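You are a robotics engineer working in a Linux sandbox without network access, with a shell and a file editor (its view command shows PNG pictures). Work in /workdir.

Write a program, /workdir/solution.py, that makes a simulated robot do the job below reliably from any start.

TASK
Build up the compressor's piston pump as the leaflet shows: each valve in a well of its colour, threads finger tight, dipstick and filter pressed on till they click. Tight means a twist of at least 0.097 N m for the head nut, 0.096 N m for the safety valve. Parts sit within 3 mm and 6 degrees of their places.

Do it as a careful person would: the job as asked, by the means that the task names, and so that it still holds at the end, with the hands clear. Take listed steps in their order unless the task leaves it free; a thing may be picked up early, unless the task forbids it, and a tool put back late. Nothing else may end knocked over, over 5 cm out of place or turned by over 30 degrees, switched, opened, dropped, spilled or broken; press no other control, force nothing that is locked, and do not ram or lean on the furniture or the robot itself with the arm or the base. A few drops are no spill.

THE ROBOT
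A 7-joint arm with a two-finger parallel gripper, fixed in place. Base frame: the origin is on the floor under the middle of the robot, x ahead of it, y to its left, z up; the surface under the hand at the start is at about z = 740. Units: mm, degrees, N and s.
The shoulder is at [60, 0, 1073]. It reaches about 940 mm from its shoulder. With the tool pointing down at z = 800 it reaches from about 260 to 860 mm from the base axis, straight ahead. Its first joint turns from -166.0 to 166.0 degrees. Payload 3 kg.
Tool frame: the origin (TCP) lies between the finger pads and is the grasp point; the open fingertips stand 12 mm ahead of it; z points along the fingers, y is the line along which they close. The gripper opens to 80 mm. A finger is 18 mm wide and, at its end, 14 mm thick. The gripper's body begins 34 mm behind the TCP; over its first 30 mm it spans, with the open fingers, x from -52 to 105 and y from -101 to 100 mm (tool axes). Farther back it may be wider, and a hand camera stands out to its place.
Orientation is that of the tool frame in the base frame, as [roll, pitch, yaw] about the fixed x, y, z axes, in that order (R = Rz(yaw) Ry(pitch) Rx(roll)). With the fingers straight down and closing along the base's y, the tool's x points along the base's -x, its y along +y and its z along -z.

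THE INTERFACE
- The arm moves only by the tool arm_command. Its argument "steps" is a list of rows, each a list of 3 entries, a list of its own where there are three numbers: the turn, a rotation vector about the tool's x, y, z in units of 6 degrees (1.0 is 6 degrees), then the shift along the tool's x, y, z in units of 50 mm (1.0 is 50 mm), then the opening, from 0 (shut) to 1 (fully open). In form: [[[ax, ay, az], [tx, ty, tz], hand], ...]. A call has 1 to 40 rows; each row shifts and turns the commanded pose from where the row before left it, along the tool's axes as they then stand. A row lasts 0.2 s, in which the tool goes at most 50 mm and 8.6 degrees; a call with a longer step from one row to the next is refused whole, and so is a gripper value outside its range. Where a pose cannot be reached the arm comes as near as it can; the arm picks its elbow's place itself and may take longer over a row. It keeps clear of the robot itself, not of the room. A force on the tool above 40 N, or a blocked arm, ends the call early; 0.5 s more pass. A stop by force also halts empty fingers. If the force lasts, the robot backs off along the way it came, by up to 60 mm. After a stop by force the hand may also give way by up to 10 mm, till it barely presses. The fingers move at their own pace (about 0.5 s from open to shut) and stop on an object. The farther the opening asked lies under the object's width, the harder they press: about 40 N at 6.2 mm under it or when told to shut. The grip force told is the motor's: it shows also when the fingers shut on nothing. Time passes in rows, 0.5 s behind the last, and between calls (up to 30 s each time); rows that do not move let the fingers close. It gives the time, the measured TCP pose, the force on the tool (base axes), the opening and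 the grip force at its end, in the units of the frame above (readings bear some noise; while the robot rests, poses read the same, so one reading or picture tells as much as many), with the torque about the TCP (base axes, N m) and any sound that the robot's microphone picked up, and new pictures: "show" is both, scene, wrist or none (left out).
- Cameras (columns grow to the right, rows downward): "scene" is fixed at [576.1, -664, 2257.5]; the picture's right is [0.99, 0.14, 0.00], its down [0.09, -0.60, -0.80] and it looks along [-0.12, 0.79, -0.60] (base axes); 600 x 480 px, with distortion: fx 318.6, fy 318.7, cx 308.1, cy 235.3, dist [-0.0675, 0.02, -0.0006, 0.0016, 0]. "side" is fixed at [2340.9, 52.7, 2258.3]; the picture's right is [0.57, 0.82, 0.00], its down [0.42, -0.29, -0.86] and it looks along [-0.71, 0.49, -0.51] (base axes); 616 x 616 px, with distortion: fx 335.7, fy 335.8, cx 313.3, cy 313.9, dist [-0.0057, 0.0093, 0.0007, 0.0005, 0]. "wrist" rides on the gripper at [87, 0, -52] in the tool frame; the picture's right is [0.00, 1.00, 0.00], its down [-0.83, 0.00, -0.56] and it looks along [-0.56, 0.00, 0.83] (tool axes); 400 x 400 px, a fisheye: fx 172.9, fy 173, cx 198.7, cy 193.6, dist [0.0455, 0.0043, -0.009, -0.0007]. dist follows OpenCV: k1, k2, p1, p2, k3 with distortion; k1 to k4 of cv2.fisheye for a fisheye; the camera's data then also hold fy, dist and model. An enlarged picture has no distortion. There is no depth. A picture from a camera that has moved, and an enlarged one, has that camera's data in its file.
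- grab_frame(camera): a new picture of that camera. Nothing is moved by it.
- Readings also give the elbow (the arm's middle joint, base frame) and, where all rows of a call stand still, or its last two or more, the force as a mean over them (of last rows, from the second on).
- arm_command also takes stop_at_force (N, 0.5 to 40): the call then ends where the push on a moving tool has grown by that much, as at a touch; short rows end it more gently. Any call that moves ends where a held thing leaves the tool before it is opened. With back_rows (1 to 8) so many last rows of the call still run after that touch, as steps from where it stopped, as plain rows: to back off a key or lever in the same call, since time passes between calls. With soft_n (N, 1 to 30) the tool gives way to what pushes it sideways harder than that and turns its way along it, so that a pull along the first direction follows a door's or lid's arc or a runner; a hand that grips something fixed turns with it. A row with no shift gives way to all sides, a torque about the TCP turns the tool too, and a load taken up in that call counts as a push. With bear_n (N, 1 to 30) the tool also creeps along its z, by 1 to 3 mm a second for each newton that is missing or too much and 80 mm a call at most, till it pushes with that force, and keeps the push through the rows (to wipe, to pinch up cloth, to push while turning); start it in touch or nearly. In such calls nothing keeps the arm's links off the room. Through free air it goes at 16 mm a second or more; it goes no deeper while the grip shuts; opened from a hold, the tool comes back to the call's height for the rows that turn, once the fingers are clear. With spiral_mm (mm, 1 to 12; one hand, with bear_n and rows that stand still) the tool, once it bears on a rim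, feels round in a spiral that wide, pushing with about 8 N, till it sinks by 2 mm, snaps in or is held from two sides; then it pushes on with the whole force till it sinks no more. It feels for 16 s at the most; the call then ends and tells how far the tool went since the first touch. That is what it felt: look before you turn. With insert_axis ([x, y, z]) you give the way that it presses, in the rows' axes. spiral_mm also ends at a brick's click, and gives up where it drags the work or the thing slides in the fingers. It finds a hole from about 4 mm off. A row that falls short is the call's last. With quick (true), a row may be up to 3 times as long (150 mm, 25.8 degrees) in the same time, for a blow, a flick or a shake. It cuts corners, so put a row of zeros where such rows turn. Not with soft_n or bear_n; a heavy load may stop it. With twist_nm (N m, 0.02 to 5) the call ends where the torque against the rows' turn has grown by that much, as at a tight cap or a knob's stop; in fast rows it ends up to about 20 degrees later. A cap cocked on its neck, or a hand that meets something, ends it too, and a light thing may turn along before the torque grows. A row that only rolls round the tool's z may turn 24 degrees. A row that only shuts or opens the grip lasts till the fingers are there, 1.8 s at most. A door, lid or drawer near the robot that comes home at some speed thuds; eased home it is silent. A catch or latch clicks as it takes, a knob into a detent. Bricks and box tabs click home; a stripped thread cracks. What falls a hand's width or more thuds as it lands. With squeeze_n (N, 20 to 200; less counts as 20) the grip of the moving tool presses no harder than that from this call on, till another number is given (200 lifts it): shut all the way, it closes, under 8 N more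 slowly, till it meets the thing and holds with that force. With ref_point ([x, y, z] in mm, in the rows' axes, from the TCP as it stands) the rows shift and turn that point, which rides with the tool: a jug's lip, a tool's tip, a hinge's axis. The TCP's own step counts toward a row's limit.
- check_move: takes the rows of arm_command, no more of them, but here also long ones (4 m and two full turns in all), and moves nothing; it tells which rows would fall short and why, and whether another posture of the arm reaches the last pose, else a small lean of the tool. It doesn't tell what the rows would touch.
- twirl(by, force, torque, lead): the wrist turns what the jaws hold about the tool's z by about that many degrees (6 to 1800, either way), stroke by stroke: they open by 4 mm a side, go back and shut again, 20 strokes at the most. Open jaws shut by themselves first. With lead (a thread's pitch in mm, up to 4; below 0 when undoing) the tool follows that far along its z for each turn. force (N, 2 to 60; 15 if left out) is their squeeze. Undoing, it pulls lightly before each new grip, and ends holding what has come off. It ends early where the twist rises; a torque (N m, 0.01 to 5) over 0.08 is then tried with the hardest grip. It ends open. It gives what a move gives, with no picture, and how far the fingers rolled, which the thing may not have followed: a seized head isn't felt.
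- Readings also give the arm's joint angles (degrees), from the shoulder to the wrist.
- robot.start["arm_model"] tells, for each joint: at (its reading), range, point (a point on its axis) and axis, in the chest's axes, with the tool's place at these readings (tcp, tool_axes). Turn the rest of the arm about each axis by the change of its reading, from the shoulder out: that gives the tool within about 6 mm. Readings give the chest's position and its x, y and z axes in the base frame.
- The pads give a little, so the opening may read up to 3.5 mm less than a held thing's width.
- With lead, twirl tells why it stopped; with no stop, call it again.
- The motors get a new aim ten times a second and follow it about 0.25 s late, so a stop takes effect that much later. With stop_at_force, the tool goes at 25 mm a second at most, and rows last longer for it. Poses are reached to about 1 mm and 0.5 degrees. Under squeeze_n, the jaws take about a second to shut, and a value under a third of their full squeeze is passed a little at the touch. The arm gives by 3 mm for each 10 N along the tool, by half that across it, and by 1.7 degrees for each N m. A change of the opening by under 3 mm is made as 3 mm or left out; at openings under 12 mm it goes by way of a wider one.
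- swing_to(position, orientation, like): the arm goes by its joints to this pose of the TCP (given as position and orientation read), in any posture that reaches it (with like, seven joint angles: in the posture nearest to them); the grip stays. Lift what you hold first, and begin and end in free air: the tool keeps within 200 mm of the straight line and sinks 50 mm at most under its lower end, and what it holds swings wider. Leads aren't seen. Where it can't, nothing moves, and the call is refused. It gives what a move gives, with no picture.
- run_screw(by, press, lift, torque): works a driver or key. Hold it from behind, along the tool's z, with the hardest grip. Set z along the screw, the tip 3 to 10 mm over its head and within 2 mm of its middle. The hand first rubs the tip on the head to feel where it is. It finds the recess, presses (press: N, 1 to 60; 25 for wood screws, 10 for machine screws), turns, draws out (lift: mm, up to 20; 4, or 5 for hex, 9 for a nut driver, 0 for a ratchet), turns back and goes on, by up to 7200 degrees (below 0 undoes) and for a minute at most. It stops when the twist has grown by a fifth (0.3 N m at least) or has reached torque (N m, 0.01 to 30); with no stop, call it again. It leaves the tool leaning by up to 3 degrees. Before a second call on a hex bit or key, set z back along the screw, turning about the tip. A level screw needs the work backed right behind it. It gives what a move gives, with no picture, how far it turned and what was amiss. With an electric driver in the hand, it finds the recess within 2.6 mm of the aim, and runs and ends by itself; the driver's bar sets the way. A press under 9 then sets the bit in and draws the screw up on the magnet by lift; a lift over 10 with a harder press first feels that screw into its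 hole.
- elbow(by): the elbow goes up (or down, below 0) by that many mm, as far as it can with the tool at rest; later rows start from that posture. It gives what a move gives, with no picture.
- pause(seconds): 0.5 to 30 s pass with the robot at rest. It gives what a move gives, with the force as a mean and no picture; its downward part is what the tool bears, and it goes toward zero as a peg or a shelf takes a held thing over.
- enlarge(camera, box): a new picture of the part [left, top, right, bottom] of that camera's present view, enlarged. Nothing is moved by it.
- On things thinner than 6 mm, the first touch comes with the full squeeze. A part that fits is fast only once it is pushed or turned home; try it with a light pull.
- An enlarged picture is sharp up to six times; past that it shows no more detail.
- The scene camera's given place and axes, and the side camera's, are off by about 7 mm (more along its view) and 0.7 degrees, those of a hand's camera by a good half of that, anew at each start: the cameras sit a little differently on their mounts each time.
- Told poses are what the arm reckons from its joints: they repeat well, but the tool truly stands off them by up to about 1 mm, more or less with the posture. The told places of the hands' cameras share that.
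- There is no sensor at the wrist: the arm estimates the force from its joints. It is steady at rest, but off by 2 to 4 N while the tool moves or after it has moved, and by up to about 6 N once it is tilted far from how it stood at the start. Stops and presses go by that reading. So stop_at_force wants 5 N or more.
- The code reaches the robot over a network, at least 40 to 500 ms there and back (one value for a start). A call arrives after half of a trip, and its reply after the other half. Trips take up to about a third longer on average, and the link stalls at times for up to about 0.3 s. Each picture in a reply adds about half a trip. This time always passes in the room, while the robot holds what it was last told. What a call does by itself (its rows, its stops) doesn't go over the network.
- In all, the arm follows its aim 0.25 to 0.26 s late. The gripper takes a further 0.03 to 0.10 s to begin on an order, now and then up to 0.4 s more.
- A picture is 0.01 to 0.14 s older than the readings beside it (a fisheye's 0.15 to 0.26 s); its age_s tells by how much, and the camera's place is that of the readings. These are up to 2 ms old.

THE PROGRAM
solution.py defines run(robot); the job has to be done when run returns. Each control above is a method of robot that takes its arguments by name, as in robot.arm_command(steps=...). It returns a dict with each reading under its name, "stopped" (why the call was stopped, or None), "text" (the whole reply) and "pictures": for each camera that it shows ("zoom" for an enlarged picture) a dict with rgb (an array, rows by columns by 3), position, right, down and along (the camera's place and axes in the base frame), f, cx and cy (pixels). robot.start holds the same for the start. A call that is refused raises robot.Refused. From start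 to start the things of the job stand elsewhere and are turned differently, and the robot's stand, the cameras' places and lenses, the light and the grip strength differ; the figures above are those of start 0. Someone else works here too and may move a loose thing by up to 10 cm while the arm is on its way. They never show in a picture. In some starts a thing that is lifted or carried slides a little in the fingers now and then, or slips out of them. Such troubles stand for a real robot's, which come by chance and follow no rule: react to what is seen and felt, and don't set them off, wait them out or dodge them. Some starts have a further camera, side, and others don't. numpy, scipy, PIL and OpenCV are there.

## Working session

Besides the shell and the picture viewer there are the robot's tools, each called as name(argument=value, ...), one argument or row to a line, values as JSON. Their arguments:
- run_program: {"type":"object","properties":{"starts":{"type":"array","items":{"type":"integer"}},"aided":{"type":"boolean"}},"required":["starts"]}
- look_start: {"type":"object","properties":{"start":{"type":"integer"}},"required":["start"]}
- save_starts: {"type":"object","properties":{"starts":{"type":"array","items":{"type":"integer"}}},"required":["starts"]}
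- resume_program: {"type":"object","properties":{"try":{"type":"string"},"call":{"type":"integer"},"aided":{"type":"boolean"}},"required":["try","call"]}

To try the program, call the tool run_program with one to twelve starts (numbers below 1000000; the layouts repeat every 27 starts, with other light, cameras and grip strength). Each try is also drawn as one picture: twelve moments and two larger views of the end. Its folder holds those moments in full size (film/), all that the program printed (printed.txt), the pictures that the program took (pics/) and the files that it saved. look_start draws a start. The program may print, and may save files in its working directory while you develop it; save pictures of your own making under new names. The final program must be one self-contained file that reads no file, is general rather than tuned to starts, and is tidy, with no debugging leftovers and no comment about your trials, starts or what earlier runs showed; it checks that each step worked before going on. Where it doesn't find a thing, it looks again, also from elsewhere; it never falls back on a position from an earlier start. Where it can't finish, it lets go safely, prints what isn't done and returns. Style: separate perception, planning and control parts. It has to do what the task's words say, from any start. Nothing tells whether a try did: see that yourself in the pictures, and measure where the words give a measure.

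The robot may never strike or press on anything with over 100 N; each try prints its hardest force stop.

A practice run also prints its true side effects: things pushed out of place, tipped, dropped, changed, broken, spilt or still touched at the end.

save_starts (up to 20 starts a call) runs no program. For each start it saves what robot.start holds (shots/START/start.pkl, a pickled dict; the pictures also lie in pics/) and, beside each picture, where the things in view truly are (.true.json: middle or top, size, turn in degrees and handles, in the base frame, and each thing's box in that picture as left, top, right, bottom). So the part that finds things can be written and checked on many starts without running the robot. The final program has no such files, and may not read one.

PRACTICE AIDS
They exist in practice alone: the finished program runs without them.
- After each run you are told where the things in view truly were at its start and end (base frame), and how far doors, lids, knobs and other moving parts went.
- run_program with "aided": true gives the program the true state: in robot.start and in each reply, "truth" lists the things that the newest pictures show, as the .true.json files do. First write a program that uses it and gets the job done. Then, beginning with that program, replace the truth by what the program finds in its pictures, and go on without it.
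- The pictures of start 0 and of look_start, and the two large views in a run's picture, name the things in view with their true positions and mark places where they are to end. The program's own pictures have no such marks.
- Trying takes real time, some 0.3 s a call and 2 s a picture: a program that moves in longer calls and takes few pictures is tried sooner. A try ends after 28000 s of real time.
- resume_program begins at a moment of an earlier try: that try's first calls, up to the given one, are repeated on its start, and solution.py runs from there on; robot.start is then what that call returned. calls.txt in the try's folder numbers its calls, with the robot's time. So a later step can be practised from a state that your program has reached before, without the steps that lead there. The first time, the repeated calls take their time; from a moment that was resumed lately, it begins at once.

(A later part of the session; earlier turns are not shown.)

run_program(
  starts=[225,226,227,228,229,230,231,232,233,234,235,236],
)

```text
start 225: the program ran to its end; ended at 1391 s after 674 calls; force stops 0; side effects: none; picture: runs/059_start225/film.png
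truly, at the start (base frame, mm): copper gasket middle [28.0, 562.0, 755.0], turned -58.0 degrees; valve plate middle [309.0, 666.0, 745.0], turned 161.0 degrees; delivery valve middle [546.0, 120.0, 747.0], turned 167.0 degrees; delivery valve middle [410.0, 172.0, 747.0], turned -5.0 degrees; intake valve middle [484.0, 495.0, 747.0], turned 33.0 degrees; intake valve middle [315.0, 372.0, 747.0], turned -135.0 degrees; head gasket middle [109.0, 613.0, 755.0], turned -58.0 degrees; cylinder head middle [579.0, 35.0, 767.0], turned 27.0 degrees; pleated element middle [575.0, 352.0, 751.0], turned -44.0 degrees; head nut middle [194.0, 446.0, 745.0], turned -120.0 degrees; pump dipstick middle [234.0, 516.0, 753.0], turned -75.0 degrees; safety valve middle [166.0, 749.0, 793.0], turned -44.0 degrees; filter base middle [483.0, 583.0, 749.0], turned -125.0 degrees; filter cover middle [528.0, 409.0, 754.0], turned -4.0 degrees
truly, at the end (base frame, mm): copper gasket middle [354.0, 495.0, 853.0], turned -45.0 degrees; valve plate middle [353.0, 496.0, 859.0], turned -45.0 degrees; delivery valve middle [358.0, 473.0, 864.0], turned -172.0 degrees; delivery valve middle [330.0, 501.0, 864.0], turned 2.0 degrees; intake valve middle [348.0, 519.0, 864.0], turned -28.0 degrees; intake valve middle [376.0, 491.0, 864.0], turned -107.0 degrees; head gasket middle [354.0, 495.0, 864.0], turned -45.0 degrees; cylinder head middle [353.0, 495.0, 892.0], turned -45.0 degrees; pleated element middle [341.0, 507.0, 923.0], turned -14.0 degrees; head nut middle [301.0, 521.0, 896.0], turned -80.0 degrees; head nut middle [380.0, 442.0, 896.0], turned -156.0 degrees; head nut middle [403.0, 472.0, 896.0], turned 59.0 degrees; pump dipstick middle [422.0, 426.0, 798.0],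 turned 9.0 degrees; safety valve middle [370.0, 478.0, 918.0], turned 45.0 degrees; filter base middle [341.0, 507.0, 916.0], turned -109.0 degrees; filter cover middle [341.0, 507.0, 926.0], turned -19.0 degrees
The valve plate: it is not where it was.
The valve plate: it slipped out of the fingers.

start 226: the program ran to its end; ended at 1427 s after 641 calls; force stops 0; side effects: none; picture: runs/059_start226/film.png
truly, at the start (base frame, mm): copper gasket middle [45.0, 535.0, 755.0], turned -52.0 degrees; valve plate middle [209.0, 713.0, 745.0], turned -20.0 degrees; delivery valve middle [252.0, 425.0, 747.0], turned 12.0 degrees; delivery valve middle [501.0, 166.0, 747.0], turned -165.0 degrees; intake valve middle [450.0, 97.0, 747.0], turned -143.0 degrees; intake valve middle [293.0, 391.0, 747.0], turned 115.0 degrees; head gasket middle [121.0, 594.0, 755.0], turned -52.0 degrees; cylinder head middle [434.0, 275.0, 767.0], turned -100.0 degrees; pleated element middle [680.0, 198.0, 751.0], turned 39.0 degrees; head nut middle [206.0, 477.0, 745.0], turned 33.0 degrees; head nut middle [457.0, 148.0, 745.0], turned 67.0 degrees; head nut middle [213.0, 530.0, 745.0], turned 63.0 degrees; head nut middle [343.0, 657.0, 745.0], turned 30.0 degrees; pump dipstick middle [21.0, 735.0, 750.0], turned -69.0 degrees; safety valve middle [94.0, 823.0, 793.0], turned -59.0 degrees; filter base middle [518.0, 492.0, 749.0], turned -145.0 degrees
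truly, at the end (base frame, mm): valve plate middle [354.0, 495.0, 859.0], turned -45.0 degrees; head gasket middle [354.0, 495.0, 864.0], turned -45.0 degrees; cylinder head middle [354.0, 495.0, 892.0], turned -45.0 degrees; head nut middle [331.0, 544.0, 896.0], turned 127.0 degrees; head nut middle [301.0, 521.0, 896.0], turned -144.0 degrees; head nut middle [380.0, 442.0, 896.0], turned -103.0 degrees; head nut middle [403.0, 472.0, 896.0], turned 177.0 degrees; pump dipstick middle [422.0, 426.0, 798.0], turned 10.0 degrees; safety valve middle [371.0, 478.0, 918.0], turned -74.0 degrees; filter base middle [342.0, 507.0, 916.0], turned -71.0 degrees; filter cover middle [342.0, 507.0, 926.0], turned -168.0 degrees; leaflet middle [512.0, 730.0, 873.0], turned -46.0 degrees; gasket rest middle [83.0, 565.0, 747.0], turned -52.0 degrees

start 227: the program ran to its end; ended at 1353 s after 636 calls; force stops 0; side effects: none; picture: runs/059_start227/film.png
truly, at the start (base frame, mm): copper gasket middle [194.0, 460.0, 755.0], turned -32.0 degrees; valve plate middle [417.0, 637.0, 745.0], turned -172.0 degrees; delivery valve middle [393.0, 267.0, 747.0], turned -67.0 degrees; delivery valve middle [691.0, 197.0, 747.0], turned -4.0 degrees; intake valve middle [525.0, 175.0, 747.0], turned 17.0 degrees; intake valve middle [606.0, 296.0, 747.0], turned -147.0 degrees; head gasket middle [244.0, 542.0, 755.0], turned -32.0 degrees; cylinder head middle [780.0, 307.0, 767.0], turned 45.0 degrees; pleated element middle [586.0, 228.0, 751.0], turned -44.0 degrees; head nut middle [103.0, 537.0, 745.0], turned 20.0 degrees; head nut middle [522.0, 115.0, 745.0], turned 148.0 degrees; head nut middle [593.0, 130.0, 745.0], turned 164.0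 degrees; head nut middle [725.0, 337.0, 745.0], turned -130.0 degrees; pump dipstick middle [279.0, 770.0, 750.0], turned -138.0 degrees; safety valve middle [128.0, 646.0, 793.0], turned -35.0 degrees; filter base middle [497.0, 257.0, 749.0], turned -126.0 degrees
truly, at the end (base frame, mm): copper gasket middle [494.0, 424.0, 853.0], turned -45.0 degrees; valve plate middle [495.0, 424.0, 859.0], turned -45.0 degrees; delivery valve middle [473.0, 429.0, 864.0], turned -76.0 degrees; delivery valve middle [501.0, 401.0, 864.0], turned 11.0 degrees; intake valve middle [519.0, 418.0, 864.0], turned 46.0 degrees; intake valve middle [491.0, 447.0, 864.0], turned -144.0 degrees; head gasket middle [496.0, 424.0, 864.0], turned -45.0 degrees; cylinder head middle [495.0, 425.0, 892.0], turned -45.0 degrees; pleated element middle [483.0, 437.0, 923.0], turned -29.0 degrees; head nut middle [442.0, 450.0, 896.0], turned 28.0 degrees; head nut middle [521.0, 371.0, 896.0], turned -40.0 degrees; head nut middle [544.0, 402.0, 896.0], turned -2.0 degrees; pump dipstick middle [564.0, 356.0, 798.0], turned -33.0 degrees; safety valve middle [512.0, 408.0, 918.0], turned 15.0 degrees; filter base middle [483.0, 437.0, 916.0], turned -111.0 degrees; filter cover middle [483.0, 437.0, 926.0], turned -43.0 degrees
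The head nut: it slipped out of the fingers.

start 228: the program ran to its end; ended at 1329 s after 679 calls; force stops 0; side effects: none; picture: runs/059_start228/film.png
truly, at the start (base frame, mm): copper gasket middle [74.0, 530.0, 755.0], turned -32.0 degrees; valve plate middle [202.0, 686.0, 745.0], turned -37.0 degrees; delivery valve middle [229.0, 396.0, 747.0], turned 92.0 degrees; delivery valve middle [283.0, 463.0, 747.0], turned 178.0 degrees; intake valve middle [320.0, 280.0, 747.0], turned 43.0 degrees; intake valve middle [298.0, 342.0, 747.0], turned 17.0 degrees; head gasket middle [125.0, 611.0, 755.0], turned -32.0 degrees; cylinder head middle [637.0, 366.0, 767.0], turned 79.0 degrees; pleated element middle [517.0, 382.0, 751.0], turned -53.0 degrees; head nut middle [473.0, 250.0, 745.0], turned -9.0 degrees; head nut middle [534.0, 219.0, 745.0], turned -38.0 degrees; pump dipstick middle [181.0, 459.0, 750.0], turned -122.0 degrees; safety valve middle [61.0, 719.0, 793.0], turned -51.0 degrees; filter base middle [534.0, 473.0, 749.0], turned 3.0 degrees; filter cover middle [612.0, 146.0, 754.0], turned -2.0 degrees; gasket rest middle [99.0, 570.0, 747.0], turned -32.0 degrees
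truly, at the end (base frame, mm): copper gasket middle [354.0, 495.0, 853.0], turned -45.0 degrees; valve plate middle [354.0, 495.0, 859.0], turned -45.0 degrees; delivery valve middle [359.0, 472.0, 864.0], turned 65.0 degrees; delivery valve middle [331.0, 501.0, 864.0], turned -134.0 degrees; intake valve middle [348.0, 518.0, 864.0], turned 58.0 degrees; intake valve middle [377.0, 489.0, 864.0], turned 17.0 degrees; head gasket middle [354.0, 495.0, 864.0], turned -45.0 degrees; cylinder head middle [353.0, 496.0, 892.0], turned -45.0 degrees; pleated element middle [341.0, 508.0, 923.0], turned -54.0 degrees; head nut middle [403.0, 473.0, 896.0], turned 119.0 degrees; head nut middle [300.0, 521.0, 896.0], turned 39.0 degrees; head nut middle [331.0, 545.0, 896.0], turned 73.0 degrees; head nut middle [380.0, 442.0, 896.0], turned 79.0 degrees; pump dipstick middle [422.0, 427.0, 798.0], turned -58.0 degrees; safety valve middle [370.0, 479.0, 918.0], turned 45.0 degrees; filter base middle [341.0, 508.0, 916.0], turned 66.0 degrees
The red valve: it is not where it was.
The head nut: it slipped out of the fingers.

start 229: the program ran to its end; ended at 1632 s after 800 calls; force stops 0; side effects: none; picture: runs/059_start229/film.png
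truly, at the start (base frame, mm): copper gasket middle [171.0, 641.0, 755.0], turned -30.0 degrees; valve plate middle [392.0, 738.0, 745.0], turned -29.0 degrees; delivery valve middle [597.0, 451.0, 747.0], turned 110.0 degrees; delivery valve middle [630.0, 222.0, 747.0], turned -4.0 degrees; intake valve middle [330.0, 321.0, 747.0], turned -132.0 degrees; intake valve middle [613.0, 308.0, 747.0], turned -71.0 degrees; head gasket middle [219.0, 725.0, 755.0], turned -30.0 degrees; cylinder head middle [521.0, 374.0, 767.0], turned -139.0 degrees; pleated element middle [577.0, 623.0, 751.0], turned 130.0 degrees; head nut middle [150.0, 792.0, 745.0], turned 67.0 degrees; head nut middle [513.0, 694.0, 745.0], turned 0.0 degrees; head nut middle [408.0, 446.0, 745.0], turned 75.0 degrees; head nut middle [268.0, 541.0, 745.0], turned -59.0 degrees; pump dipstick middle [333.0, 488.0, 750.0], turned -82.0 degrees; safety valve middle [2.0, 715.0, 793.0], turned -43.0 degrees; filter base middle [693.0, 431.0, 749.0], turned 88.0 degrees
truly, at the end (base frame, mm): copper gasket middle [424.0, 566.0, 853.0], turned -45.0 degrees; head gasket middle [424.0, 565.0, 864.0], turned -45.0 degrees; cylinder head middle [425.0, 566.0, 892.0], turned -45.0 degrees; head nut middle [474.0, 543.0, 896.0], turned 60.0 degrees; head nut middle [371.0, 592.0, 896.0], turned -137.0 degrees; head nut middle [450.0, 513.0, 896.0], turned 83.0 degrees; pump dipstick middle [493.0, 497.0, 798.0], turned 44.0 degrees; safety valve middle [442.0, 549.0, 918.0], turned 15.0 degrees; filter base middle [413.0, 578.0, 916.0], turned 117.0 degrees; filter cover middle [413.0, 578.0, 926.0], turned -115.0 degrees; gasket rest middle [195.0, 683.0, 747.0], turned -30.0 degrees; leaflet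 middle [673.0, 771.0, 873.0], turned -44.0 degrees
The dipstick: it is not where it was.
The blue valve: it is not where it was.
The red valve: it is not where it was.
The red valve: the arm did not get through: it fell short.
The red valve: the arm did not get through: it fell short.

start 230: the program ran to its end; ended at 1826 s after 712 calls; force stops 0; side effects: none; picture: runs/059_start230/film.png
truly, at the start (base frame, mm): copper gasket middle [311.0, 494.0, 755.0], turned -97.0 degrees; valve plate middle [553.0, 720.0, 745.0], turned 10.0 degrees; delivery valve middle [298.0, -22.0, 747.0], turned -120.0 degrees; delivery valve middle [633.0, -120.0, 747.0], turned 165.0 degrees; intake valve middle [289.0, 54.0, 747.0], turned -126.0 degrees; intake valve middle [553.0, -267.0, 747.0], turned 6.0 degrees; head gasket middle [407.0, 482.0, 755.0], turned -97.0 degrees; cylinder head middle [344.0, 211.0, 767.0], turned -27.0 degrees; pleated element middle [381.0, -177.0, 751.0], turned -35.0 degrees; head nut middle [597.0, 481.0, 745.0], turned -169.0 degrees; head nut middle [505.0, -41.0, 745.0], turned 89.0 degrees; head nut middle [581.0, 59.0, 745.0], turned 122.0 degrees; head nut middle [384.0, 380.0, 745.0], turned 14.0 degrees; pump dipstick middle [335.0, 661.0, 750.0], turned 157.0 degrees; safety valve middle [506.0, 620.0, 793.0], turned -79.0 degrees; filter base middle [666.0, 205.0, 749.0], turned 178.0 degrees
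truly, at the end (base frame, mm): copper gasket middle [500.0, 199.0, 853.0], turned -90.0 degrees; valve plate middle [500.0, 199.0, 859.0], turned -90.0 degrees; cylinder head middle [500.0, 200.0, 892.0], turned -90.0 degrees; head nut middle [519.0, 149.0, 896.0], turned -105.0 degrees; head nut middle [481.0, 256.0, 896.0], turned -118.0 degrees; head nut middle [519.0, 251.0, 896.0], turned -145.0 degrees; head nut middle [481.0, 144.0, 896.0], turned 137.0 degrees; pump dipstick middle [500.0, 103.0, 798.0], turned -55.0 degrees; safety valve middle [500.0, 176.0, 918.0], turned 1.0 degrees; filter base middle [500.0, 217.0, 916.0], turned -137.0 degrees; filter cover middle [500.0, 217.0, 926.0], turned -40.0 degrees; leaflet middle [833.0, 182.0, 873.0], turned -91.0 degrees; gasket rest middle [359.0, 488.0, 747.0], turned -97.0 degrees
The head nut: the fingers did not get it.

start 231: the program ran to its end; ended at 1224 s after 628 calls; force stops 0; side effects: none; picture: runs/059_start231/film.png
truly, at the start (base frame, mm): copper gasket middle [186.0, 415.0, 755.0], turned -22.0 degrees; valve plate middle [492.0, 524.0, 745.0], turned -71.0 degrees; delivery valve middle [382.0, 194.0, 747.0], turned -9.0 degrees; delivery valve middle [474.0, 172.0, 747.0], turned -174.0 degrees; intake valve middle [713.0, 77.0, 747.0], turned -82.0 degrees; intake valve middle [561.0, 133.0, 747.0], turned 78.0 degrees; head gasket middle [222.0, 504.0, 755.0], turned -22.0 degrees; cylinder head middle [773.0, 245.0, 767.0], turned -151.0 degrees; pleated element middle [317.0, 292.0, 751.0], turned 52.0 degrees; head nut middle [464.0, 108.0, 745.0], turned -39.0 degrees; head nut middle [577.0, -3.0, 745.0], turned 114.0 degrees; pump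 dipstick middle [131.0, 630.0, 750.0], turned 147.0 degrees; safety valve middle [358.0, 571.0, 793.0], turned -9.0 degrees; filter base middle [621.0, 221.0, 749.0], turned 52.0 degrees; filter cover middle [631.0, 116.0, 754.0], turned 139.0 degrees; gasket rest middle [204.0, 460.0, 747.0], turned -22.0 degrees
truly, at the end (base frame, mm): copper gasket middle [495.0, 353.0, 853.0], turned -45.0 degrees; valve plate middle [495.0, 353.0, 859.0], turned -45.0 degrees; delivery valve middle [471.0, 359.0, 864.0], turned -4.0 degrees; delivery valve middle [499.0, 331.0, 864.0], turned -154.0 degrees; intake valve middle [489.0, 377.0, 864.0], turned -41.0 degrees; intake valve middle [518.0, 348.0, 864.0], turned 124.0 degrees; head gasket middle [495.0, 353.0, 864.0], turned -45.0 degrees; cylinder head middle [496.0, 353.0, 892.0], turned -45.0 degrees; pleated element middle [483.0, 365.0, 923.0], turned 52.0 degrees; head nut middle [544.0, 331.0, 896.0], turned -34.0 degrees; head nut middle [442.0, 380.0, 896.0], turned 77.0 degrees; head nut middle [521.0, 301.0, 896.0], turned -102.0 degrees; pump dipstick middle [564.0, 285.0, 798.0], turned -33.0 degrees; safety valve middle [513.0, 336.0, 918.0], turned 66.0 degrees; filter base middle [483.0, 365.0, 916.0], turned 53.0 degrees; filter cover middle [483.0, 365.0, 926.0], turned 170.0 degrees
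The head nut: the fingers did not get it.

start 232: the program ran to its end; ended at 1397 s after 704 calls; force stops 0; side effects: none; picture: runs/059_start232/film.png
truly, at the start (base frame, mm): copper gasket middle [344.0, 407.0, 755.0], turned -44.0 degrees; valve plate middle [509.0, 544.0, 745.0], turned -51.0 degrees; delivery valve middle [631.0, 1.0, 747.0], turned 147.0 degrees; delivery valve middle [529.0, 233.0, 747.0], turned 44.0 degrees; intake valve middle [866.0, 33.0, 747.0], turned -70.0 degrees; intake valve middle [716.0, 84.0, 747.0], turned -30.0 degrees; head gasket middle [411.0, 476.0, 755.0], turned -44.0 degrees; cylinder head middle [853.0, 206.0, 767.0], turned -48.0 degrees; pleated element middle [743.0, 341.0, 751.0], turned -31.0 degrees; head nut middle [182.0, 500.0, 745.0], turned -108.0 degrees; head nut middle [772.0, 302.0, 745.0], turned 33.0 degrees; pump dipstick middle [166.0, 576.0, 750.0], turned 130.0 degrees; safety valve middle [322.0, 613.0, 793.0], turned -70.0 degrees; filter base middle [640.0, 106.0, 749.0], turned -142.0 degrees; filter cover middle [838.0, 97.0, 754.0], turned -173.0 degrees; gasket rest middle [377.0, 442.0, 747.0], turned -44.0 degrees
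truly, at the end (base frame, mm): copper gasket middle [601.0, 318.0, 853.0], turned -45.0 degrees; valve plate middle [601.0, 318.0, 859.0], turned -45.0 degrees; head gasket middle [602.0, 319.0, 864.0], turned -45.0 degrees; cylinder head middle [601.0, 318.0, 892.0], turned -45.0 degrees; head nut middle [548.0, 345.0, 896.0], turned -57.0 degrees; head nut middle [650.0, 296.0, 896.0], turned -149.0 degrees; head nut middle [627.0, 265.0, 896.0], turned 143.0 degrees; head nut middle [578.0, 368.0, 896.0], turned 165.0 degrees; pump dipstick middle [670.0, 250.0, 798.0], turned -50.0 degrees; safety valve middle [618.0, 301.0, 918.0], turned 5.0 degrees; filter base middle [589.0, 330.0, 916.0], turned -111.0 degrees; filter cover middle [589.0, 330.0, 926.0], turned -127.0 degrees; leaflet middle [829.0, 503.0, 873.0], turned -46.0 degrees; gasket rest middle [377.0, 442.0, 747.0], turned -44.0 degrees
The head nut: it is not where it was.

start 233: the program ran to its end; ended at 1334 s after 632 calls; force stops 0; side effects: none; picture: runs/059_start233/film.png
truly, at the start (base frame, mm): copper gasket middle [182.0, 532.0, 755.0], turned -52.0 degrees; valve plate middle [374.0, 618.0, 745.0], turned -54.0 degrees; delivery valve middle [411.0, 255.0, 747.0], turned 161.0 degrees; delivery valve middle [801.0, 252.0, 747.0], turned 174.0 degrees; intake valve middle [461.0, 295.0, 747.0], turned 63.0 degrees; intake valve middle [430.0, 195.0, 747.0], turned 177.0 degrees; head gasket middle [258.0, 590.0, 755.0], turned -52.0 degrees; cylinder head middle [670.0, 318.0, 767.0], turned -87.0 degrees; pleated element middle [576.0, 554.0, 751.0], turned 96.0 degrees; head nut middle [327.0, 330.0, 745.0], turned 99.0 degrees; head nut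 middle [327.0, 436.0, 745.0], turned -155.0 degrees; head nut middle [688.0, 183.0, 745.0], turned 3.0 degrees; pump dipstick middle [254.0, 393.0, 750.0], turned -175.0 degrees; safety valve middle [211.0, 729.0, 793.0], turned -60.0 degrees; filter base middle [493.0, 219.0, 749.0], turned -136.0 degrees; filter cover middle [686.0, 100.0, 754.0], turned -142.0 degrees
truly, at the end (base frame, mm): copper gasket middle [495.0, 424.0, 853.0], turned -45.0 degrees; valve plate middle [495.0, 424.0, 859.0], turned -45.0 degrees; delivery valve middle [500.0, 401.0, 864.0], turned 166.0 degrees; delivery valve middle [472.0, 429.0, 864.0], turned -159.0 degrees; intake valve middle [518.0, 419.0, 864.0], turned 80.0 degrees; intake valve middle [490.0, 447.0, 864.0], turned -163.0 degrees; head gasket middle [495.0, 424.0, 864.0], turned -45.0 degrees; cylinder head middle [495.0, 424.0, 892.0], turned -45.0 degrees; pleated element middle [484.0, 436.0, 923.0], turned 111.0 degrees; head nut middle [544.0, 402.0, 896.0], turned 180.0 degrees; head nut middle [472.0, 474.0, 896.0], turned -18.0 degrees; head nut middle [521.0, 371.0, 896.0], turned 80.0 degrees; head nut middle [442.0, 450.0, 896.0], turned 150.0 degrees; pump dipstick middle [564.0, 356.0, 798.0], turned -62.0 degrees; safety valve middle [512.0, 407.0, 918.0], turned 17.0 degrees; filter base middle [483.0, 436.0, 916.0], turned -122.0 degrees

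start 234: the program ran to its end; ended at 1604 s after 672 calls; force stops 1, the hardest at 40 N; side effects: none; picture: runs/059_start234/film.png
truly, at the start (base frame, mm): copper gasket middle [161.0, 472.0, 755.0], turned -23.0 degrees; valve plate middle [304.0, 675.0, 745.0], turned -106.0 degrees; delivery valve middle [305.0, 321.0, 747.0], turned -81.0 degrees; delivery valve middle [649.0, 139.0, 747.0], turned -170.0 degrees; intake valve middle [496.0, 289.0, 747.0], turned -127.0 degrees; intake valve middle [490.0, 159.0, 747.0], turned -107.0 degrees; head gasket middle [198.0, 561.0, 755.0], turned -23.0 degrees; cylinder head middle [657.0, 264.0, 767.0], turned 159.0 degrees; pleated element middle [317.0, 380.0, 751.0], turned -55.0 degrees; head nut middle [454.0, 112.0, 745.0], turned -19.0 degrees; head nut middle [556.0, 428.0, 745.0], turned 114.0 degrees; head nut middle [237.0, 340.0, 745.0], turned 60.0 degrees; head nut middle [550.0, 477.0, 745.0], turned -173.0 degrees; safety valve middle [120.0, 714.0, 793.0], turned -60.0 degrees; filter base middle [552.0, 229.0, 749.0], turned -50.0 degrees; filter cover middle [731.0, 69.0, 754.0], turned 103.0 degrees
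truly, at the end (base frame, mm): copper gasket middle [425.0, 425.0, 853.0], turned -45.0 degrees; valve plate middle [425.0, 424.0, 858.0], turned -45.0 degrees; delivery valve middle [402.0, 430.0, 864.0], turned -86.0 degrees; delivery valve middle [430.0, 402.0, 864.0], turned -143.0 degrees; intake valve middle [448.0, 419.0, 864.0], turned -168.0 degrees; intake valve middle [420.0, 448.0, 864.0], turned -11.0 degrees; head gasket middle [425.0, 424.0, 864.0], turned -45.0 degrees; cylinder head middle [424.0, 425.0, 892.0], turned -45.0 degrees; pleated element middle [411.0, 437.0, 923.0], turned -11.0 degrees; head nut middle [402.0, 474.0, 896.0], turned 97.0 degrees; head nut middle [371.0, 450.0, 896.0], turned -117.0 degrees; head nut middle [474.0, 402.0, 896.0], turned 114.0 degrees; head nut middle [450.0, 371.0, 896.0], turned -97.0 degrees; pump dipstick middle [493.0, 356.0, 798.0], turned -34.0 degrees; safety valve middle [441.0, 408.0, 918.0], turned 15.0 degrees; filter base middle [412.0, 437.0, 916.0], turned -36.0 degrees
The blue valve: it slipped out of the fingers.

start 235: the program ran to its end; ended at 1595 s after 762 calls; force stops 0; side effects: none; picture: runs/059_start235/film.png
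truly, at the start (base frame, mm): copper gasket middle [232.0, 410.0, 755.0], turned -78.0 degrees; valve plate middle [429.0, 554.0, 745.0], turned 26.0 degrees; delivery valve middle [656.0, 363.0, 747.0], turned -144.0 degrees; delivery valve middle [413.0, 260.0, 747.0], turned 171.0 degrees; intake valve middle [811.0, -85.0, 747.0], turned 148.0 degrees; intake valve middle [739.0, 95.0, 747.0], turned -8.0 degrees; head gasket middle [326.0, 431.0, 755.0], turned -78.0 degrees; cylinder head middle [837.0, 161.0, 767.0], turned 143.0 degrees; pleated element middle [426.0, 126.0, 751.0], turned 143.0 degrees; head nut middle [545.0, 144.0, 745.0], turned -52.0 degrees; head nut middle [397.0, 306.0, 745.0], turned 179.0 degrees; head nut middle [621.0, 433.0, 745.0], turned -174.0 degrees; pump dipstick middle [447.0, 360.0, 750.0], turned 50.0 degrees; safety valve middle [323.0, 598.0, 793.0], turned -50.0 degrees; filter base middle [754.0, -153.0, 749.0], turned 62.0 degrees; filter cover middle [673.0, -6.0, 754.0], turned -50.0 degrees
truly, at the end (base frame, mm): copper gasket middle [566.0, 283.0, 853.0], turned -45.0 degrees; valve plate middle [566.0, 283.0, 859.0], turned -45.0 degrees; head gasket middle [566.0, 282.0, 864.0], turned -45.0 degrees; cylinder head middle [566.0, 283.0, 892.0], turned -45.0 degrees; head nut middle [543.0, 332.0, 896.0], turned 41.0 degrees; head nut middle [592.0, 230.0, 896.0], turned 106.0 degrees; head nut middle [615.0, 260.0, 896.0], turned 152.0 degrees; head nut middle [513.0, 309.0, 896.0], turned 12.0 degrees; pump dipstick middle [634.0, 214.0, 798.0], turned -49.0 degrees; safety valve middle [583.0, 266.0, 918.0], turned 6.0 degrees; filter base middle [554.0, 295.0, 916.0], turned 147.0 degrees; filter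 cover middle [554.0, 295.0, 926.0], turned -5.0 degrees; leaflet middle [741.0, 565.0, 873.0], turned -46.0 degrees; gasket rest middle [279.0, 421.0, 747.0], turned -78.0 degrees
The blue valve: it cannot be made out between the fingers.
The red valve: it slipped out of the fingers.
The red valve: it slipped out of the fingers.
The head nut: it is not where it was.
The filter base: it slipped out of the fingers.

start 236: the program ran to its end; ended at 1346 s after 689 calls; force stops 0; side effects: none; picture: runs/059_start236/film.png
truly, at the start (base frame, mm): copper gasket middle [63.0, 574.0, 755.0], turned -49.0 degrees; valve plate middle [352.0, 659.0, 745.0], turned 145.0 degrees; delivery valve middle [251.0, 386.0, 747.0], turned 107.0 degrees; delivery valve middle [482.0, 572.0, 747.0], turned -151.0 degrees; intake valve middle [575.0, 66.0, 747.0], turned 123.0 degrees; intake valve middle [640.0, 381.0, 747.0], turned -53.0 degrees; head gasket middle [135.0, 637.0, 755.0], turned -49.0 degrees; cylinder head middle [602.0, 283.0, 767.0], turned 138.0 degrees; pleated element middle [466.0, 273.0, 751.0], turned 33.0 degrees; head nut middle [434.0, 352.0, 745.0], turned -59.0 degrees; head nut middle [330.0, 256.0, 745.0], turned -5.0 degrees; pump dipstick middle [-74.0, 762.0, 750.0], turned 169.0 degrees; safety valve middle [16.0, 764.0, 793.0], turned -31.0 degrees; filter base middle [280.0, 320.0, 749.0], turned -83.0 degrees; filter cover middle [647.0, 143.0, 754.0], turned 152.0 degrees; gasket rest middle [99.0, 606.0, 747.0], turned -49.0 degrees
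truly, at the end (base frame, mm): copper gasket middle [354.0, 495.0, 853.0], turned -45.0 degrees; valve plate middle [353.0, 496.0, 859.0], turned -45.0 degrees; delivery valve middle [359.0, 473.0, 864.0], turned 97.0 degrees; delivery valve middle [330.0, 501.0, 864.0], turned -150.0 degrees; intake valve middle [375.0, 491.0, 864.0], turned 164.0 degrees; intake valve middle [348.0, 519.0, 864.0], turned 21.0 degrees; head gasket middle [354.0, 495.0, 864.0], turned -45.0 degrees; cylinder head middle [354.0, 495.0, 892.0], turned -45.0 degrees; pleated element middle [466.0, 273.0, 751.0], turned 33.0 degrees; head nut middle [380.0, 442.0, 896.0], turned 22.0 degrees; head nut middle [331.0, 545.0, 896.0], turned 73.0 degrees; head nut middle [300.0, 521.0, 896.0], turned 99.0 degrees; pump dipstick middle [422.0, 427.0, 798.0], turned -11.0 degrees; safety valve middle [16.0, 764.0, 793.0], turned -31.0 degrees; filter base middle [280.0, 320.0, 749.0], turned -83.0 degrees; filter cover middle [647.0, 143.0, 754.0], turned 152.0 degrees
The blue valve: the fingers did not get it.
The blue valve: it slipped out of the fingers.
The blue valve: it cannot be made out between the fingers.
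The blue valve: it cannot be made out between the fingers.
The blue valve: it slipped out of the fingers.
The head nut: it slipped out of the fingers.
The head nut: it slipped out of the fingers.
Stopped: no head nut was found.
Not done: head nut, safety valve, filter base, filter element, filter cover
```

View /workdir/runs/059_start236/film.png

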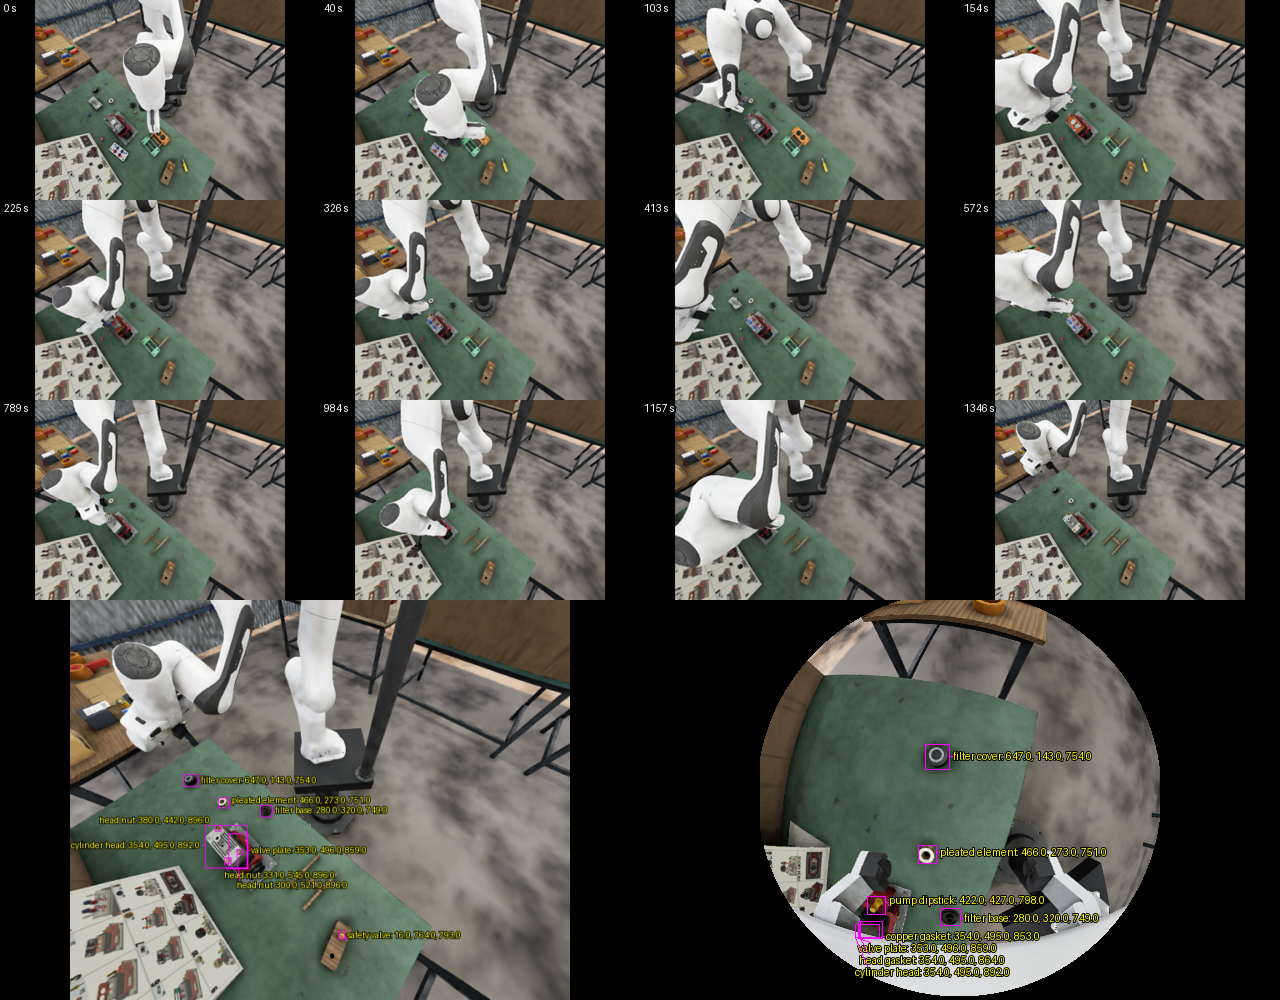

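```bash
cd /workdir && ls runs/059_start236 && ls runs/059_start236/film && ls runs/059_start236/pics | wc -l && tail -n 150 runs/059_start236/calls.txt | cut -c1-200
```

```text
calls.txt
film
film.png
pics
printed.txt
solution.py
00_0s.png
01_40s.png
02_103s.png
03_154s.png
04_225s.png
05_326s.png
06_413s.png
07_572s.png
08_789s.png
09_984s.png
10_1157s.png
11_1346s.png
496
540 1083.4 s arm_command
541 1089.9 s arm_command
542 1096.5 s arm_command
543 1103.0 s arm_command
544 1109.6 s arm_command
545 1110.9 s arm_command
546 1112.0 s arm_command
547 1113.2 s arm_command
548 1114.3 s arm_command
549 1115.5 s arm_command
550 1116.8 s arm_command
551 1118.4 s arm_command
552 1119.7 s arm_command
553 1120.9 s arm_command
554 1122.0 s arm_command
555 1123.2 s arm_command
556 1124.3 s arm_command
557 1125.7 s arm_command
558 1127.2 s arm_command
559 1129.2 s arm_command
560 1129.2 s enlarge
561 1131.5 s arm_command
562 1135.2 s swing_to
563 1137.5 s arm_command
564 1137.5 s enlarge
565 1141.3 s arm_command
566 1142.6 s arm_command
567 1144.0 s arm_command
568 1144.0 s enlarge
569 1145.1 s check_move
570 1149.1 s arm_command
571 1150.4 s arm_command
572 1152.4 s arm_command
573 1154.1 s arm_command
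574 1157.2 s swing_to
575 1157.3 s enlarge
576 1160.3 s swing_to
577 1160.3 s enlarge
578 1163.9 s swing_to
579 1163.9 s enlarge
580 1164.1 s enlarge
581 1168.6 s swing_to
582 1172.0 s arm_command
583 1172.0 s enlarge
584 1173.6 s arm_command
585 1176.5 s swing_to
586 1179.8 s arm_command
587 1179.8 s enlarge
588 1185.7 s arm_command
589 1187.5 s swing_to
590 1187.6 s enlarge
591 1187.8 s enlarge
592 1192.2 s swing_to
593 1195.5 s arm_command
594 1195.6 s enlarge
595 1197.2 s arm_command
596 1200.0 s swing_to
597 1203.3 s arm_command
598 1203.4 s enlarge
599 1209.0 s arm_command
600 1212.6 s swing_to
601 1212.6 s enlarge
602 1215.1 s swing_to
603 1215.1 s enlarge
604 1217.9 s swing_to
605 1217.9 s enlarge
606 1220.4 s swing_to
607 1220.4 s enlarge
608 1226.0 s swing_to
609 1226.0 s enlarge
610 1229.2 s swing_to
611 1229.3 s enlarge
612 1232.1 s swing_to
613 1232.2 s enlarge
614 1237.2 s swing_to
615 1237.2 s enlarge
616 1239.9 s swing_to
617 1239.9 s enlarge
618 1243.1 s swing_to
619 1243.2 s enlarge
620 1245.6 s swing_to
621 1245.6 s enlarge
622 1248.1 s swing_to
623 1248.2 s enlarge
624 1250.7 s swing_to
625 1250.8 s enlarge
626 1253.2 s swing_to
627 1253.2 s enlarge
628 1256.2 s swing_to
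629 1256.3 s enlarge
630 1258.0 s swing_to
631 1258.0 s enlarge
632 1260.8 s swing_to
633 1260.9 s enlarge
634 1264.1 s swing_to
635 1264.1 s enlarge
636 1267.0 s swing_to
637 1267.1 s enlarge
638 1271.0 s swing_to
639 1271.1 s enlarge
640 1274.1 s swing_to
641 1274.2 s enlarge
642 1277.0 s swing_to
643 1277.1 s enlarge
644 1283.7 s swing_to
645 1283.7 s enlarge
646 1286.2 s swing_to
647 1286.2 s enlarge
648 1288.5 s swing_to
649 1288.5 s enlarge
650 1289.9 s swing_to
651 1290.0 s enlarge
652 1292.4 s swing_to
653 1292.5 s enlarge
654 1296.4 s swing_to
655 1296.5 s enlarge
656 1299.2 s swing_to
657 1299.2 s enlarge
658 1299.4 s enlarge
659 1306.0 s swing_to
660 1306.0 s enlarge
661 1309.2 s swing_to
662 1309.3 s enlarge
663 1312.5 s swing_to
664 1312.5 s enlarge
665 1315.0 s swing_to
666 1315.0 s enlarge
667 1317.5 s swing_to
668 1317.6 s enlarge
669 1320.2 s swing_to
670 1320.2 s enlarge
671 1322.7 s swing_to
672 1322.7 s enlarge
673 1326.0 s swing_to
674 1326.1 s enlarge
675 1329.2 s swing_to
676 1329.3 s enlarge
677 1331.5 s swing_to
678 1331.6 s enlarge
679 1334.7 s swing_to
680 1334.7 s enlarge
681 1336.6 s swing_to
682 1336.7 s enlarge
683 1338.6 s swing_to
684 1338.7 s enlarge
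685 1338.8 s enlarge
686 1343.0 s swing_to
687 1343.1 s enlarge
688 1345.9 s swing_to
689 1346.0 s enlarge
```

```bash
cd /workdir && ls runs/059_start236/pics | tail -n 150 | tr '\n' ' '; cat dev/sheet.py | head -40; cat src/g_scout.py
```

```text
506_zoom.json 506_zoom.png 510_zoom.json 510_zoom.png 514_zoom.json 514_zoom.png 518_zoom.json 518_zoom.png 522_zoom.json 522_zoom.png 525_zoom.json 525_zoom.png 527_zoom.json 527_zoom.png 529_zoom.json 529_zoom.png 531_zoom.json 531_zoom.png 565_zoom.json 565_zoom.png 569_zoom.json 569_zoom.png 573_zoom.json 573_zoom.png 577_zoom.json 577_zoom.png 579_zoom.json 579_zoom.png 581_zoom.json 581_zoom.png 583_zoom.json 583_zoom.png 612_zoom.json 612_zoom.png 616_zoom.json 616_zoom.png 620_zoom.json 620_zoom.png 628_zoom.json 628_zoom.png 630_zoom.json 630_zoom.png 632_zoom.json 632_zoom.png 633_zoom.json 633_zoom.png 636_zoom.json 636_zoom.png 640_zoom.json 640_zoom.png 643_zoom.json 643_zoom.png 644_zoom.json 644_zoom.png 647_zoom.json 647_zoom.png 651_zoom.json 651_zoom.png 654_zoom.json 654_zoom.png 656_zoom.json 656_zoom.png 658_zoom.json 658_zoom.png 661_zoom.json 661_zoom.png 663_zoom.json 663_zoom.png 665_zoom.json 665_zoom.png 667_zoom.json 667_zoom.png 669_zoom.json 669_zoom.png 671_zoom.json 671_zoom.png 673_zoom.json 673_zoom.png 675_zoom.json 675_zoom.png 677_zoom.json 677_zoom.png 679_zoom.json 679_zoom.png 681_zoom.json 681_zoom.png 683_zoom.json 683_zoom.png 685_zoom.json 685_zoom.png 687_zoom.json 687_zoom.png 689_zoom.json 689_zoom.png 691_zoom.json 691_zoom.png 693_zoom.json 693_zoom.png 695_zoom.json 695_zoom.png 697_zoom.json 697_zoom.png 699_zoom.json 699_zoom.png 702_zoom.json 702_zoom.png 704_zoom.json 704_zoom.png 706_zoom.json 706_zoom.png 708_zoom.json 708_zoom.png 710_zoom.json 710_zoom.png 712_zoom.json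 712_zoom.png 713_zoom.json 713_zoom.png 715_zoom.json 715_zoom.png 717_zoom.json 717_zoom.png 719_zoom.json 719_zoom.png 721_zoom.json 721_zoom.png 723_zoom.json 723_zoom.png 725_zoom.json 725_zoom.png 727_zoom.json 727_zoom.png 729_zoom.json 729_zoom.png 731_zoom.json 731_zoom.png 733_zoom.json 733_zoom.png 735_zoom.json 735_zoom.png 737_zoom.json 737_zoom.png 739_zoom.json 739_zoom.png 740_zoom.json 740_zoom.png 742_zoom.json 742_zoom.png 744_zoom.json 744_zoom.png from tr import *
S=[9,10,11,13,14,15,16,17,19,20]
rows={n:[] for n in ['head nut','intake valve','delivery valve','pleated element','filter base','filter cover','safety valve','pump dipstick','valve plate','cylinder head']}
for s in S:
    P,log=runpics(f'/workdir/runs/026_start{s}'); P=[p for p in P if 'survey' in p.tags]; T=truths(log)
    for n in rows:
        t=[t for t in T if t['name']==n]
        if not t: rows[n].append(np.zeros((160,160,3),np.uint8)); continue
        t=t[0]; c=np.array([*t['centre'][:2],t['foot_top_z'][1] if n not in('cylinder head','pump dipstick') else 766 if n[0]=='c' else 755])
        ok=[p for p in P if p.shows(c[None])[0]] or P
        p=min(ok,key=lambda p:np.linalg.norm(p.camera.p[:2]-c[:2])); w=160 if n in('valve plate','cylinder head') else 120 if 'dip' in n else 80 
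        rows[n].append(cv2.resize(rect(p,Pose.level(c,t['yaw']),w,w,w/160),(160,160)))
cv2.imwrite('/workdir/view/a.png',np.vstack([np.hstack(r) for r in rows.values()])[...,::-1]); print(P[0].rgb.shape,P[0].focal)


class Scout:
    """Takes the hand camera where it has to look, and keeps the scene up to date."""

    WIDE = (99, 90, 299, 290)
    FINGERS = (105, 170, 295, 340)
    ROUND_THE_PUMP = [(-390, -110), (-390, 130), (-130, 150), (-130, -140),
                      (130, -140), (130, 150), (390, 130), (390, -110)]
    FARTHER_OUT = [(600, 0), (260, 0), (0, 120), (0, -120), (-260, 0), (-600, 0)]
    SURE, LIKELY, POSSIBLE = 0.45, 0.35, 0.25  # how well a thing has to fit its pictures

    def __init__(self, arm, eye, scene, planner):
        self.arm, self.eye, self.scene, self.planner = arm, eye, scene, planner
        self.doubts = []  # things that were made out but poorly, each with how well it fitted
        self.misses = []  # things that were not there when the hand came for them

    def view(self, picture):
        return View(picture, self.scene.colour, self.scene.level)

    def go_to(self, tool):
        """Takes the open hand to a pose, feeling its way down. Returns whether it got there."""
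        self.arm.rise()
        if self.arm.opening_aim < FULL_OPENING:
            self.arm.set_opening(FULL_OPENING)
        try:
            self.arm.travel(tool, stop_at_force=12)
        except Trouble:
            return False
        return True

    def overlook(self, target, twist=0.0):
        """A wide picture of the bench round a point, or None where the arm cannot get one."""
        spot = polar_pose(bearing(target - SHOULDER), np.clip(radius_of(target), 400, 850), self.scene.level)
        tool = self.planner.viewpoint(spot.p, self.eye.mount, twist)
        return self.eye.zoom(self.WIDE) if tool and self.go_to(tool) else None

    def close_pictures(self, thing, margin):
        return [self.eye.look(thing.corners(), margin)
                for tool in self.planner.closeups(thing) if self.go_to(tool)]

    def find_pump(self):
        """Finds the pump, and with it the bench's height and how the camera sits on the hand."""
        middle = bearing(self.arm.pose.p - SHOULDER) / 2
        angles = sorted(range(-60, 121, 20), key=lambda angle: abs(angle - middle))
        for radius, angle in itertools.product((600, 790, 430), angles):
            picture = self.overlook(polar_pose(angle, radius, 0).p)
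            if picture is None:
                continue
            self.eye.mount = rough_mount(self.eye.zoom(self.FINGERS))[0]
            picture.camera = picture.tool @ self.eye.mount
            if any(map(self.close_in_on_pump, self.pump_poses(picture, 0.4))):
                return
        raise Trouble("the pump was not found")

    def pump_poses(self, picture, least):
        """The poses that the pump may have, by the red of its crankcase; the likeliest first."""
        self.scene.colour = bench_colour(picture)
        found = self.view(picture).spot(PUMP_KIND.looks[0], self.scene.level, 2, vivid=0.7)
        return [pose for likeness, pose in found if likeness > least]

    def close_in_on_pump(self, hint):
        """Looks straight down on where the pump seems to be. Returns whether it was measured there."""
        picture = self.overlook(hint.p)
        poses = self.pump_poses(picture, 0.6)[:1] if picture else []
        fits = [locate(Body(PUMP, guess), [picture], (12, 12, 3, 0, 0, 5), slack=2.5)
                for pose in poses for guess in alike(pose, 180)]
        fits.sort(key=lambda fit: -fit[1])
        return any(self.measure_pump(pose) for pose, agreement in fits if agreement > 0.4)

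    def measure_pump(self, pose):
        """Looks at the pump from four sides. Returns whether it is there and faces that way."""
        fingers = [self.eye.look(self.arm.pose @ (dots((-9, 9), (40 * side, 54 * side), 3) + z * Z), 4)
                   for side in (1, -1) for z in [np.array([[-9], [9], [9], [-9]])]]
        outline = pose @ np.vstack([dots((-70, 70), (-30, 30), 0), dots((-70, 70), (-30, 30), 50), OIL_HOLE])
        pictures = [self.eye.look(outline)
                    for azimuth in bearing(pose.p - SHOULDER) + np.array([-50, 20, 90, 160])
                    if self.go_to(Pose(pose.p + 175 * Z + 35 * heading(azimuth), fingers_down(azimuth)))]
        if len(pictures) < 2:
            return False
        pose = locate(Body(PUMP, pose), pictures, (4, 4, 5, 0, 0, 2))[0]
        mount, pose, agreement = calibrate(self.eye.mount, pose, fingers, pictures)
        reversed_agreement = refine(Body(PUMP, alike(pose, 180)[1]), pictures, (1, 1, 1, 0, 0, 1))[1]
        tag('pumpag', ag=agreement[:len(pictures)].mean(), rev=reversed_agreement)
        if agreement[:len(pictures)].mean() < max(0.5, reversed_agreement):
            return False
        self.eye.mount, self.scene.level = mount, pose.p[2] - DECK_HEIGHT
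        self.scene.pump = Body(PUMP, pose)
        self.scene.fixtures.append(self.scene.pump)
        return True

    def is_new(self, thing, eye):
        """Whether a thing is lacking, and is not a known one seen again."""
        scene = self.scene
        return (scene.lacks(thing.kind) and not scene.knows(thing, eye)
                and not scene.covers(thing.middle[None] + 2.5 * Z, eye)[0])

    def looks_of(self, kind):
        return kind.looks if kind in self.scene.strayed or kind is LEAFLET_KIND else kind.looks[:1]

    def sightings(self, view, kinds, level):
        """What seems to show of these kinds at a level, the likeliest first."""
        scene, eye = self.scene, view.picture.camera.p

        def is_open(look, points):
            gaps = [body.distance(points * (1, 1, 0) + level * Z) for body in (scene.pump, *scene.fitted)]
            is_borne = level == scene.level or np.min(gaps, axis=0) < look.size / 2 + 5
            return is_borne & (apart(points, SHOULDER) < 960 + look.size) & ~scene.covers(points + 3 * Z, eye)
        found = [(likeness, Thing(kind.shape, pose, kind)) for kind in kinds for look in self.looks_of(kind)
                 for likeness, pose in view.spot(look, level, kind.count + 2, functools.partial(is_open, look))
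                 if likeness > (0.55 if kind in scene.strayed else 0.72)]
        return sorted(found, key=lambda pair: -pair[0])

    def examine(self, target, twist, levels):
        """Looks at these levels round a point for the things whose places are not known."""
        scene, picture = self.scene, self.overlook(target, twist)
        if picture is None:
            return
        view, eye, strays, tried = self.view(picture), picture.camera.p, [], []
        scene.map_bench(view)
        for level in levels:
            kinds = [kind for kind in BENCH_KINDS
                     if scene.lacks(kind) and (level == scene.level or kind in scene.strayed)]
            for likeness, thing in self.sightings(view, kinds, level):
                kind, middle = thing.kind, thing.middle
                if not self.is_new(thing, eye) or any(
                        other.kind is kind and np.linalg.norm(other.middle - middle) < 10 for other in tried):
                    continue
                if kind is LEAFLET_KIND:
                    behind = scene.pump.pose.inverse() @ thing.pose
                    if likeness > 0.87 and behind.p[1] > 100 and abs(behind.yaw) < 20:
                        scene.add(thing)
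                    continue
                tried.append(thing)
                zoom = self.view(self.eye.look(thing.corners(), 14))
                fit, thing = make_out(kind, self.looks_of(kind), [zoom], level, middle, scene)
                tag('confirm', kind=kind.name, wide=likeness, fit=fit, at=middle, level=level)
                if kind in scene.strayed and fit > 0.6 * self.POSSIBLE:
                    strays.append((fit, thing, level))
                else:
                    self.take_in(fit, thing, view)
        for fit, thing, level in sorted(strays, key=lambda stray: -stray[0])[:3]:
            if self.is_new(thing, eye):
                self.take_in(*self.study(fit, thing, level), view)

    def study(self, fit, thing, level):
        """Makes a thing out anew from close by, where the arm can get there."""
        kind, pictures = thing.kind, self.close_pictures(thing, 30)
        if pictures:
            views = [self.view(picture) for picture in pictures]
            fit, thing = make_out(kind, kind.looks, views, level, thing.middle, self.scene)
            if thing:
                thing.check_ends(pictures)
        return fit, thing

    def look_into_wells(self, kind):
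        """Looks whether a valve has dropped into one of the empty wells."""
        scene = self.scene
        plate = next((part for part in scene.fitted if part.kind is PLATE_KIND), None)
        if plate is None or kind.shape is not VALVE:
            return
        pictures = self.close_pictures(Body(Shape([block(62, 48, 4, 20)]), plate.pose), 4)
        for well in (plate.pose @ (x, y, 13) for x, y in WELLS if pictures):
            if scene.lacks(kind) and not scene.covers(well[None], well + Z)[0]:
                self.take_in(*make_out_tumbled(kind, pictures, well, scene), None)

    def take_in(self, fit, thing, view):
        """Adds a thing that shows in a view to the scene or to the doubts, as well as it fits."""
        if thing is None:
            return
        fit -= 0.1 * sum(miss.kind is thing.kind and np.linalg.norm(miss.middle - thing.middle) < 5
                         for miss in self.misses)
        if fit > (self.LIKELY if thing.kind in self.scene.strayed else self.SURE):
            self.accept(thing, view)
        elif fit > self.POSSIBLE:
            self.doubts.append((fit, thing, view))

    def accept(self, thing, view):
        scene = self.scene
        scene.add(thing)
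        if thing.kind is SAFETY_KIND and thing.pose.tilt < 10 and abs(thing.bottom - scene.level - 31) < 8:
            scene.replace(BLOCK, block_under(thing, view, scene.level))

    def search(self, kinds, near=None, levels=()):
        """Looks till nothing of these kinds lacks: near a point, at these levels on the pump, and all over.

        What is still lacking then is taken to be the likeliest of the things that were in doubt.
        """
        scene, self.doubts = self.scene, []
        bench, pump = [scene.level], scene.pump.pose
        spots = [pump @ (x, y, 0) for x, y in self.ROUND_THE_PUMP]
        looks = []
        if near is not None:
            spots.sort(key=lambda spot: apart(spot, near))
            looks = [(self.examine, near, twist, bench) for twist in (0, 135)]
            place = 0 if apart(near, pump.p) < 70 else 2
            looks[place:place] = [(self.examine, pump.p, twist, levels) for twist in (0, 135)]
            looks.append((self.look_into_wells, kinds[0]))
        farther = [pump @ (x, y, 0) for x, y in self.FARTHER_OUT]
        looks += [(self.examine, spot, 0, bench) for spot in spots + farther]
        looks += [(self.examine, spot, 135, bench) for spot in spots]
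        for look, *arguments in looks:
            if any(map(scene.lacks, kinds)):
                look(*arguments)
        for _, thing, view in sorted(self.doubts, key=lambda doubt: -doubt[0]):
            if self.is_new(thing, thing.middle + 3 * Z) and not scene.displaced_by(thing):
                self.accept(thing, view)

    def inspect(self, part, step, seat):
        """Measures where a part that was let go in its seat has come to sit. Returns whether it could."""
        picture = self.eye.look(part.corners(), 10)
        pose, agreement = locate(part, [picture], (1, 1, 4, 2, 2, step.spin), self.scene.bodies(part))
        tag('inspect', off=np.r_[(seat.inverse() @ pose).p, pose.tilt], agreement=agreement)
        return agreement > 0.5 and step.height_in(seat, pose) <= SEATED or self.look_round_seat(part, step)

    def look_round_seat(self, part, step):
        """Measures from two sides a part that is in its seat or caught over it. Returns whether it could."""
        pictures, others = self.close_pictures(part, 16), self.scene.bodies(part)
        guesses = [(0, 2), *[(height, 15) for height in np.arange(3, step.entry + 3, 8)]]
        fits = [locate(Body(part.shape, part.pose.shifted(height * Z)), pictures,
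                       (2, 2, 6, tilt, tilt, step.spin), others) for height, tilt in guesses]
        agreement, pose = best_of((agreement, pose) for pose, agreement in fits
                                  if agreement > 0.5 and pose.p[2] > part.pose.p[2] - 3)
        tag('inspect', off=np.r_[(part.pose.inverse() @ (pose or part.pose)).p, (pose or part.pose).tilt], agreement=agreement or 0)
        if pose:
            part.pose = pose
            part.check_ends(pictures)
        return pose is not None
```

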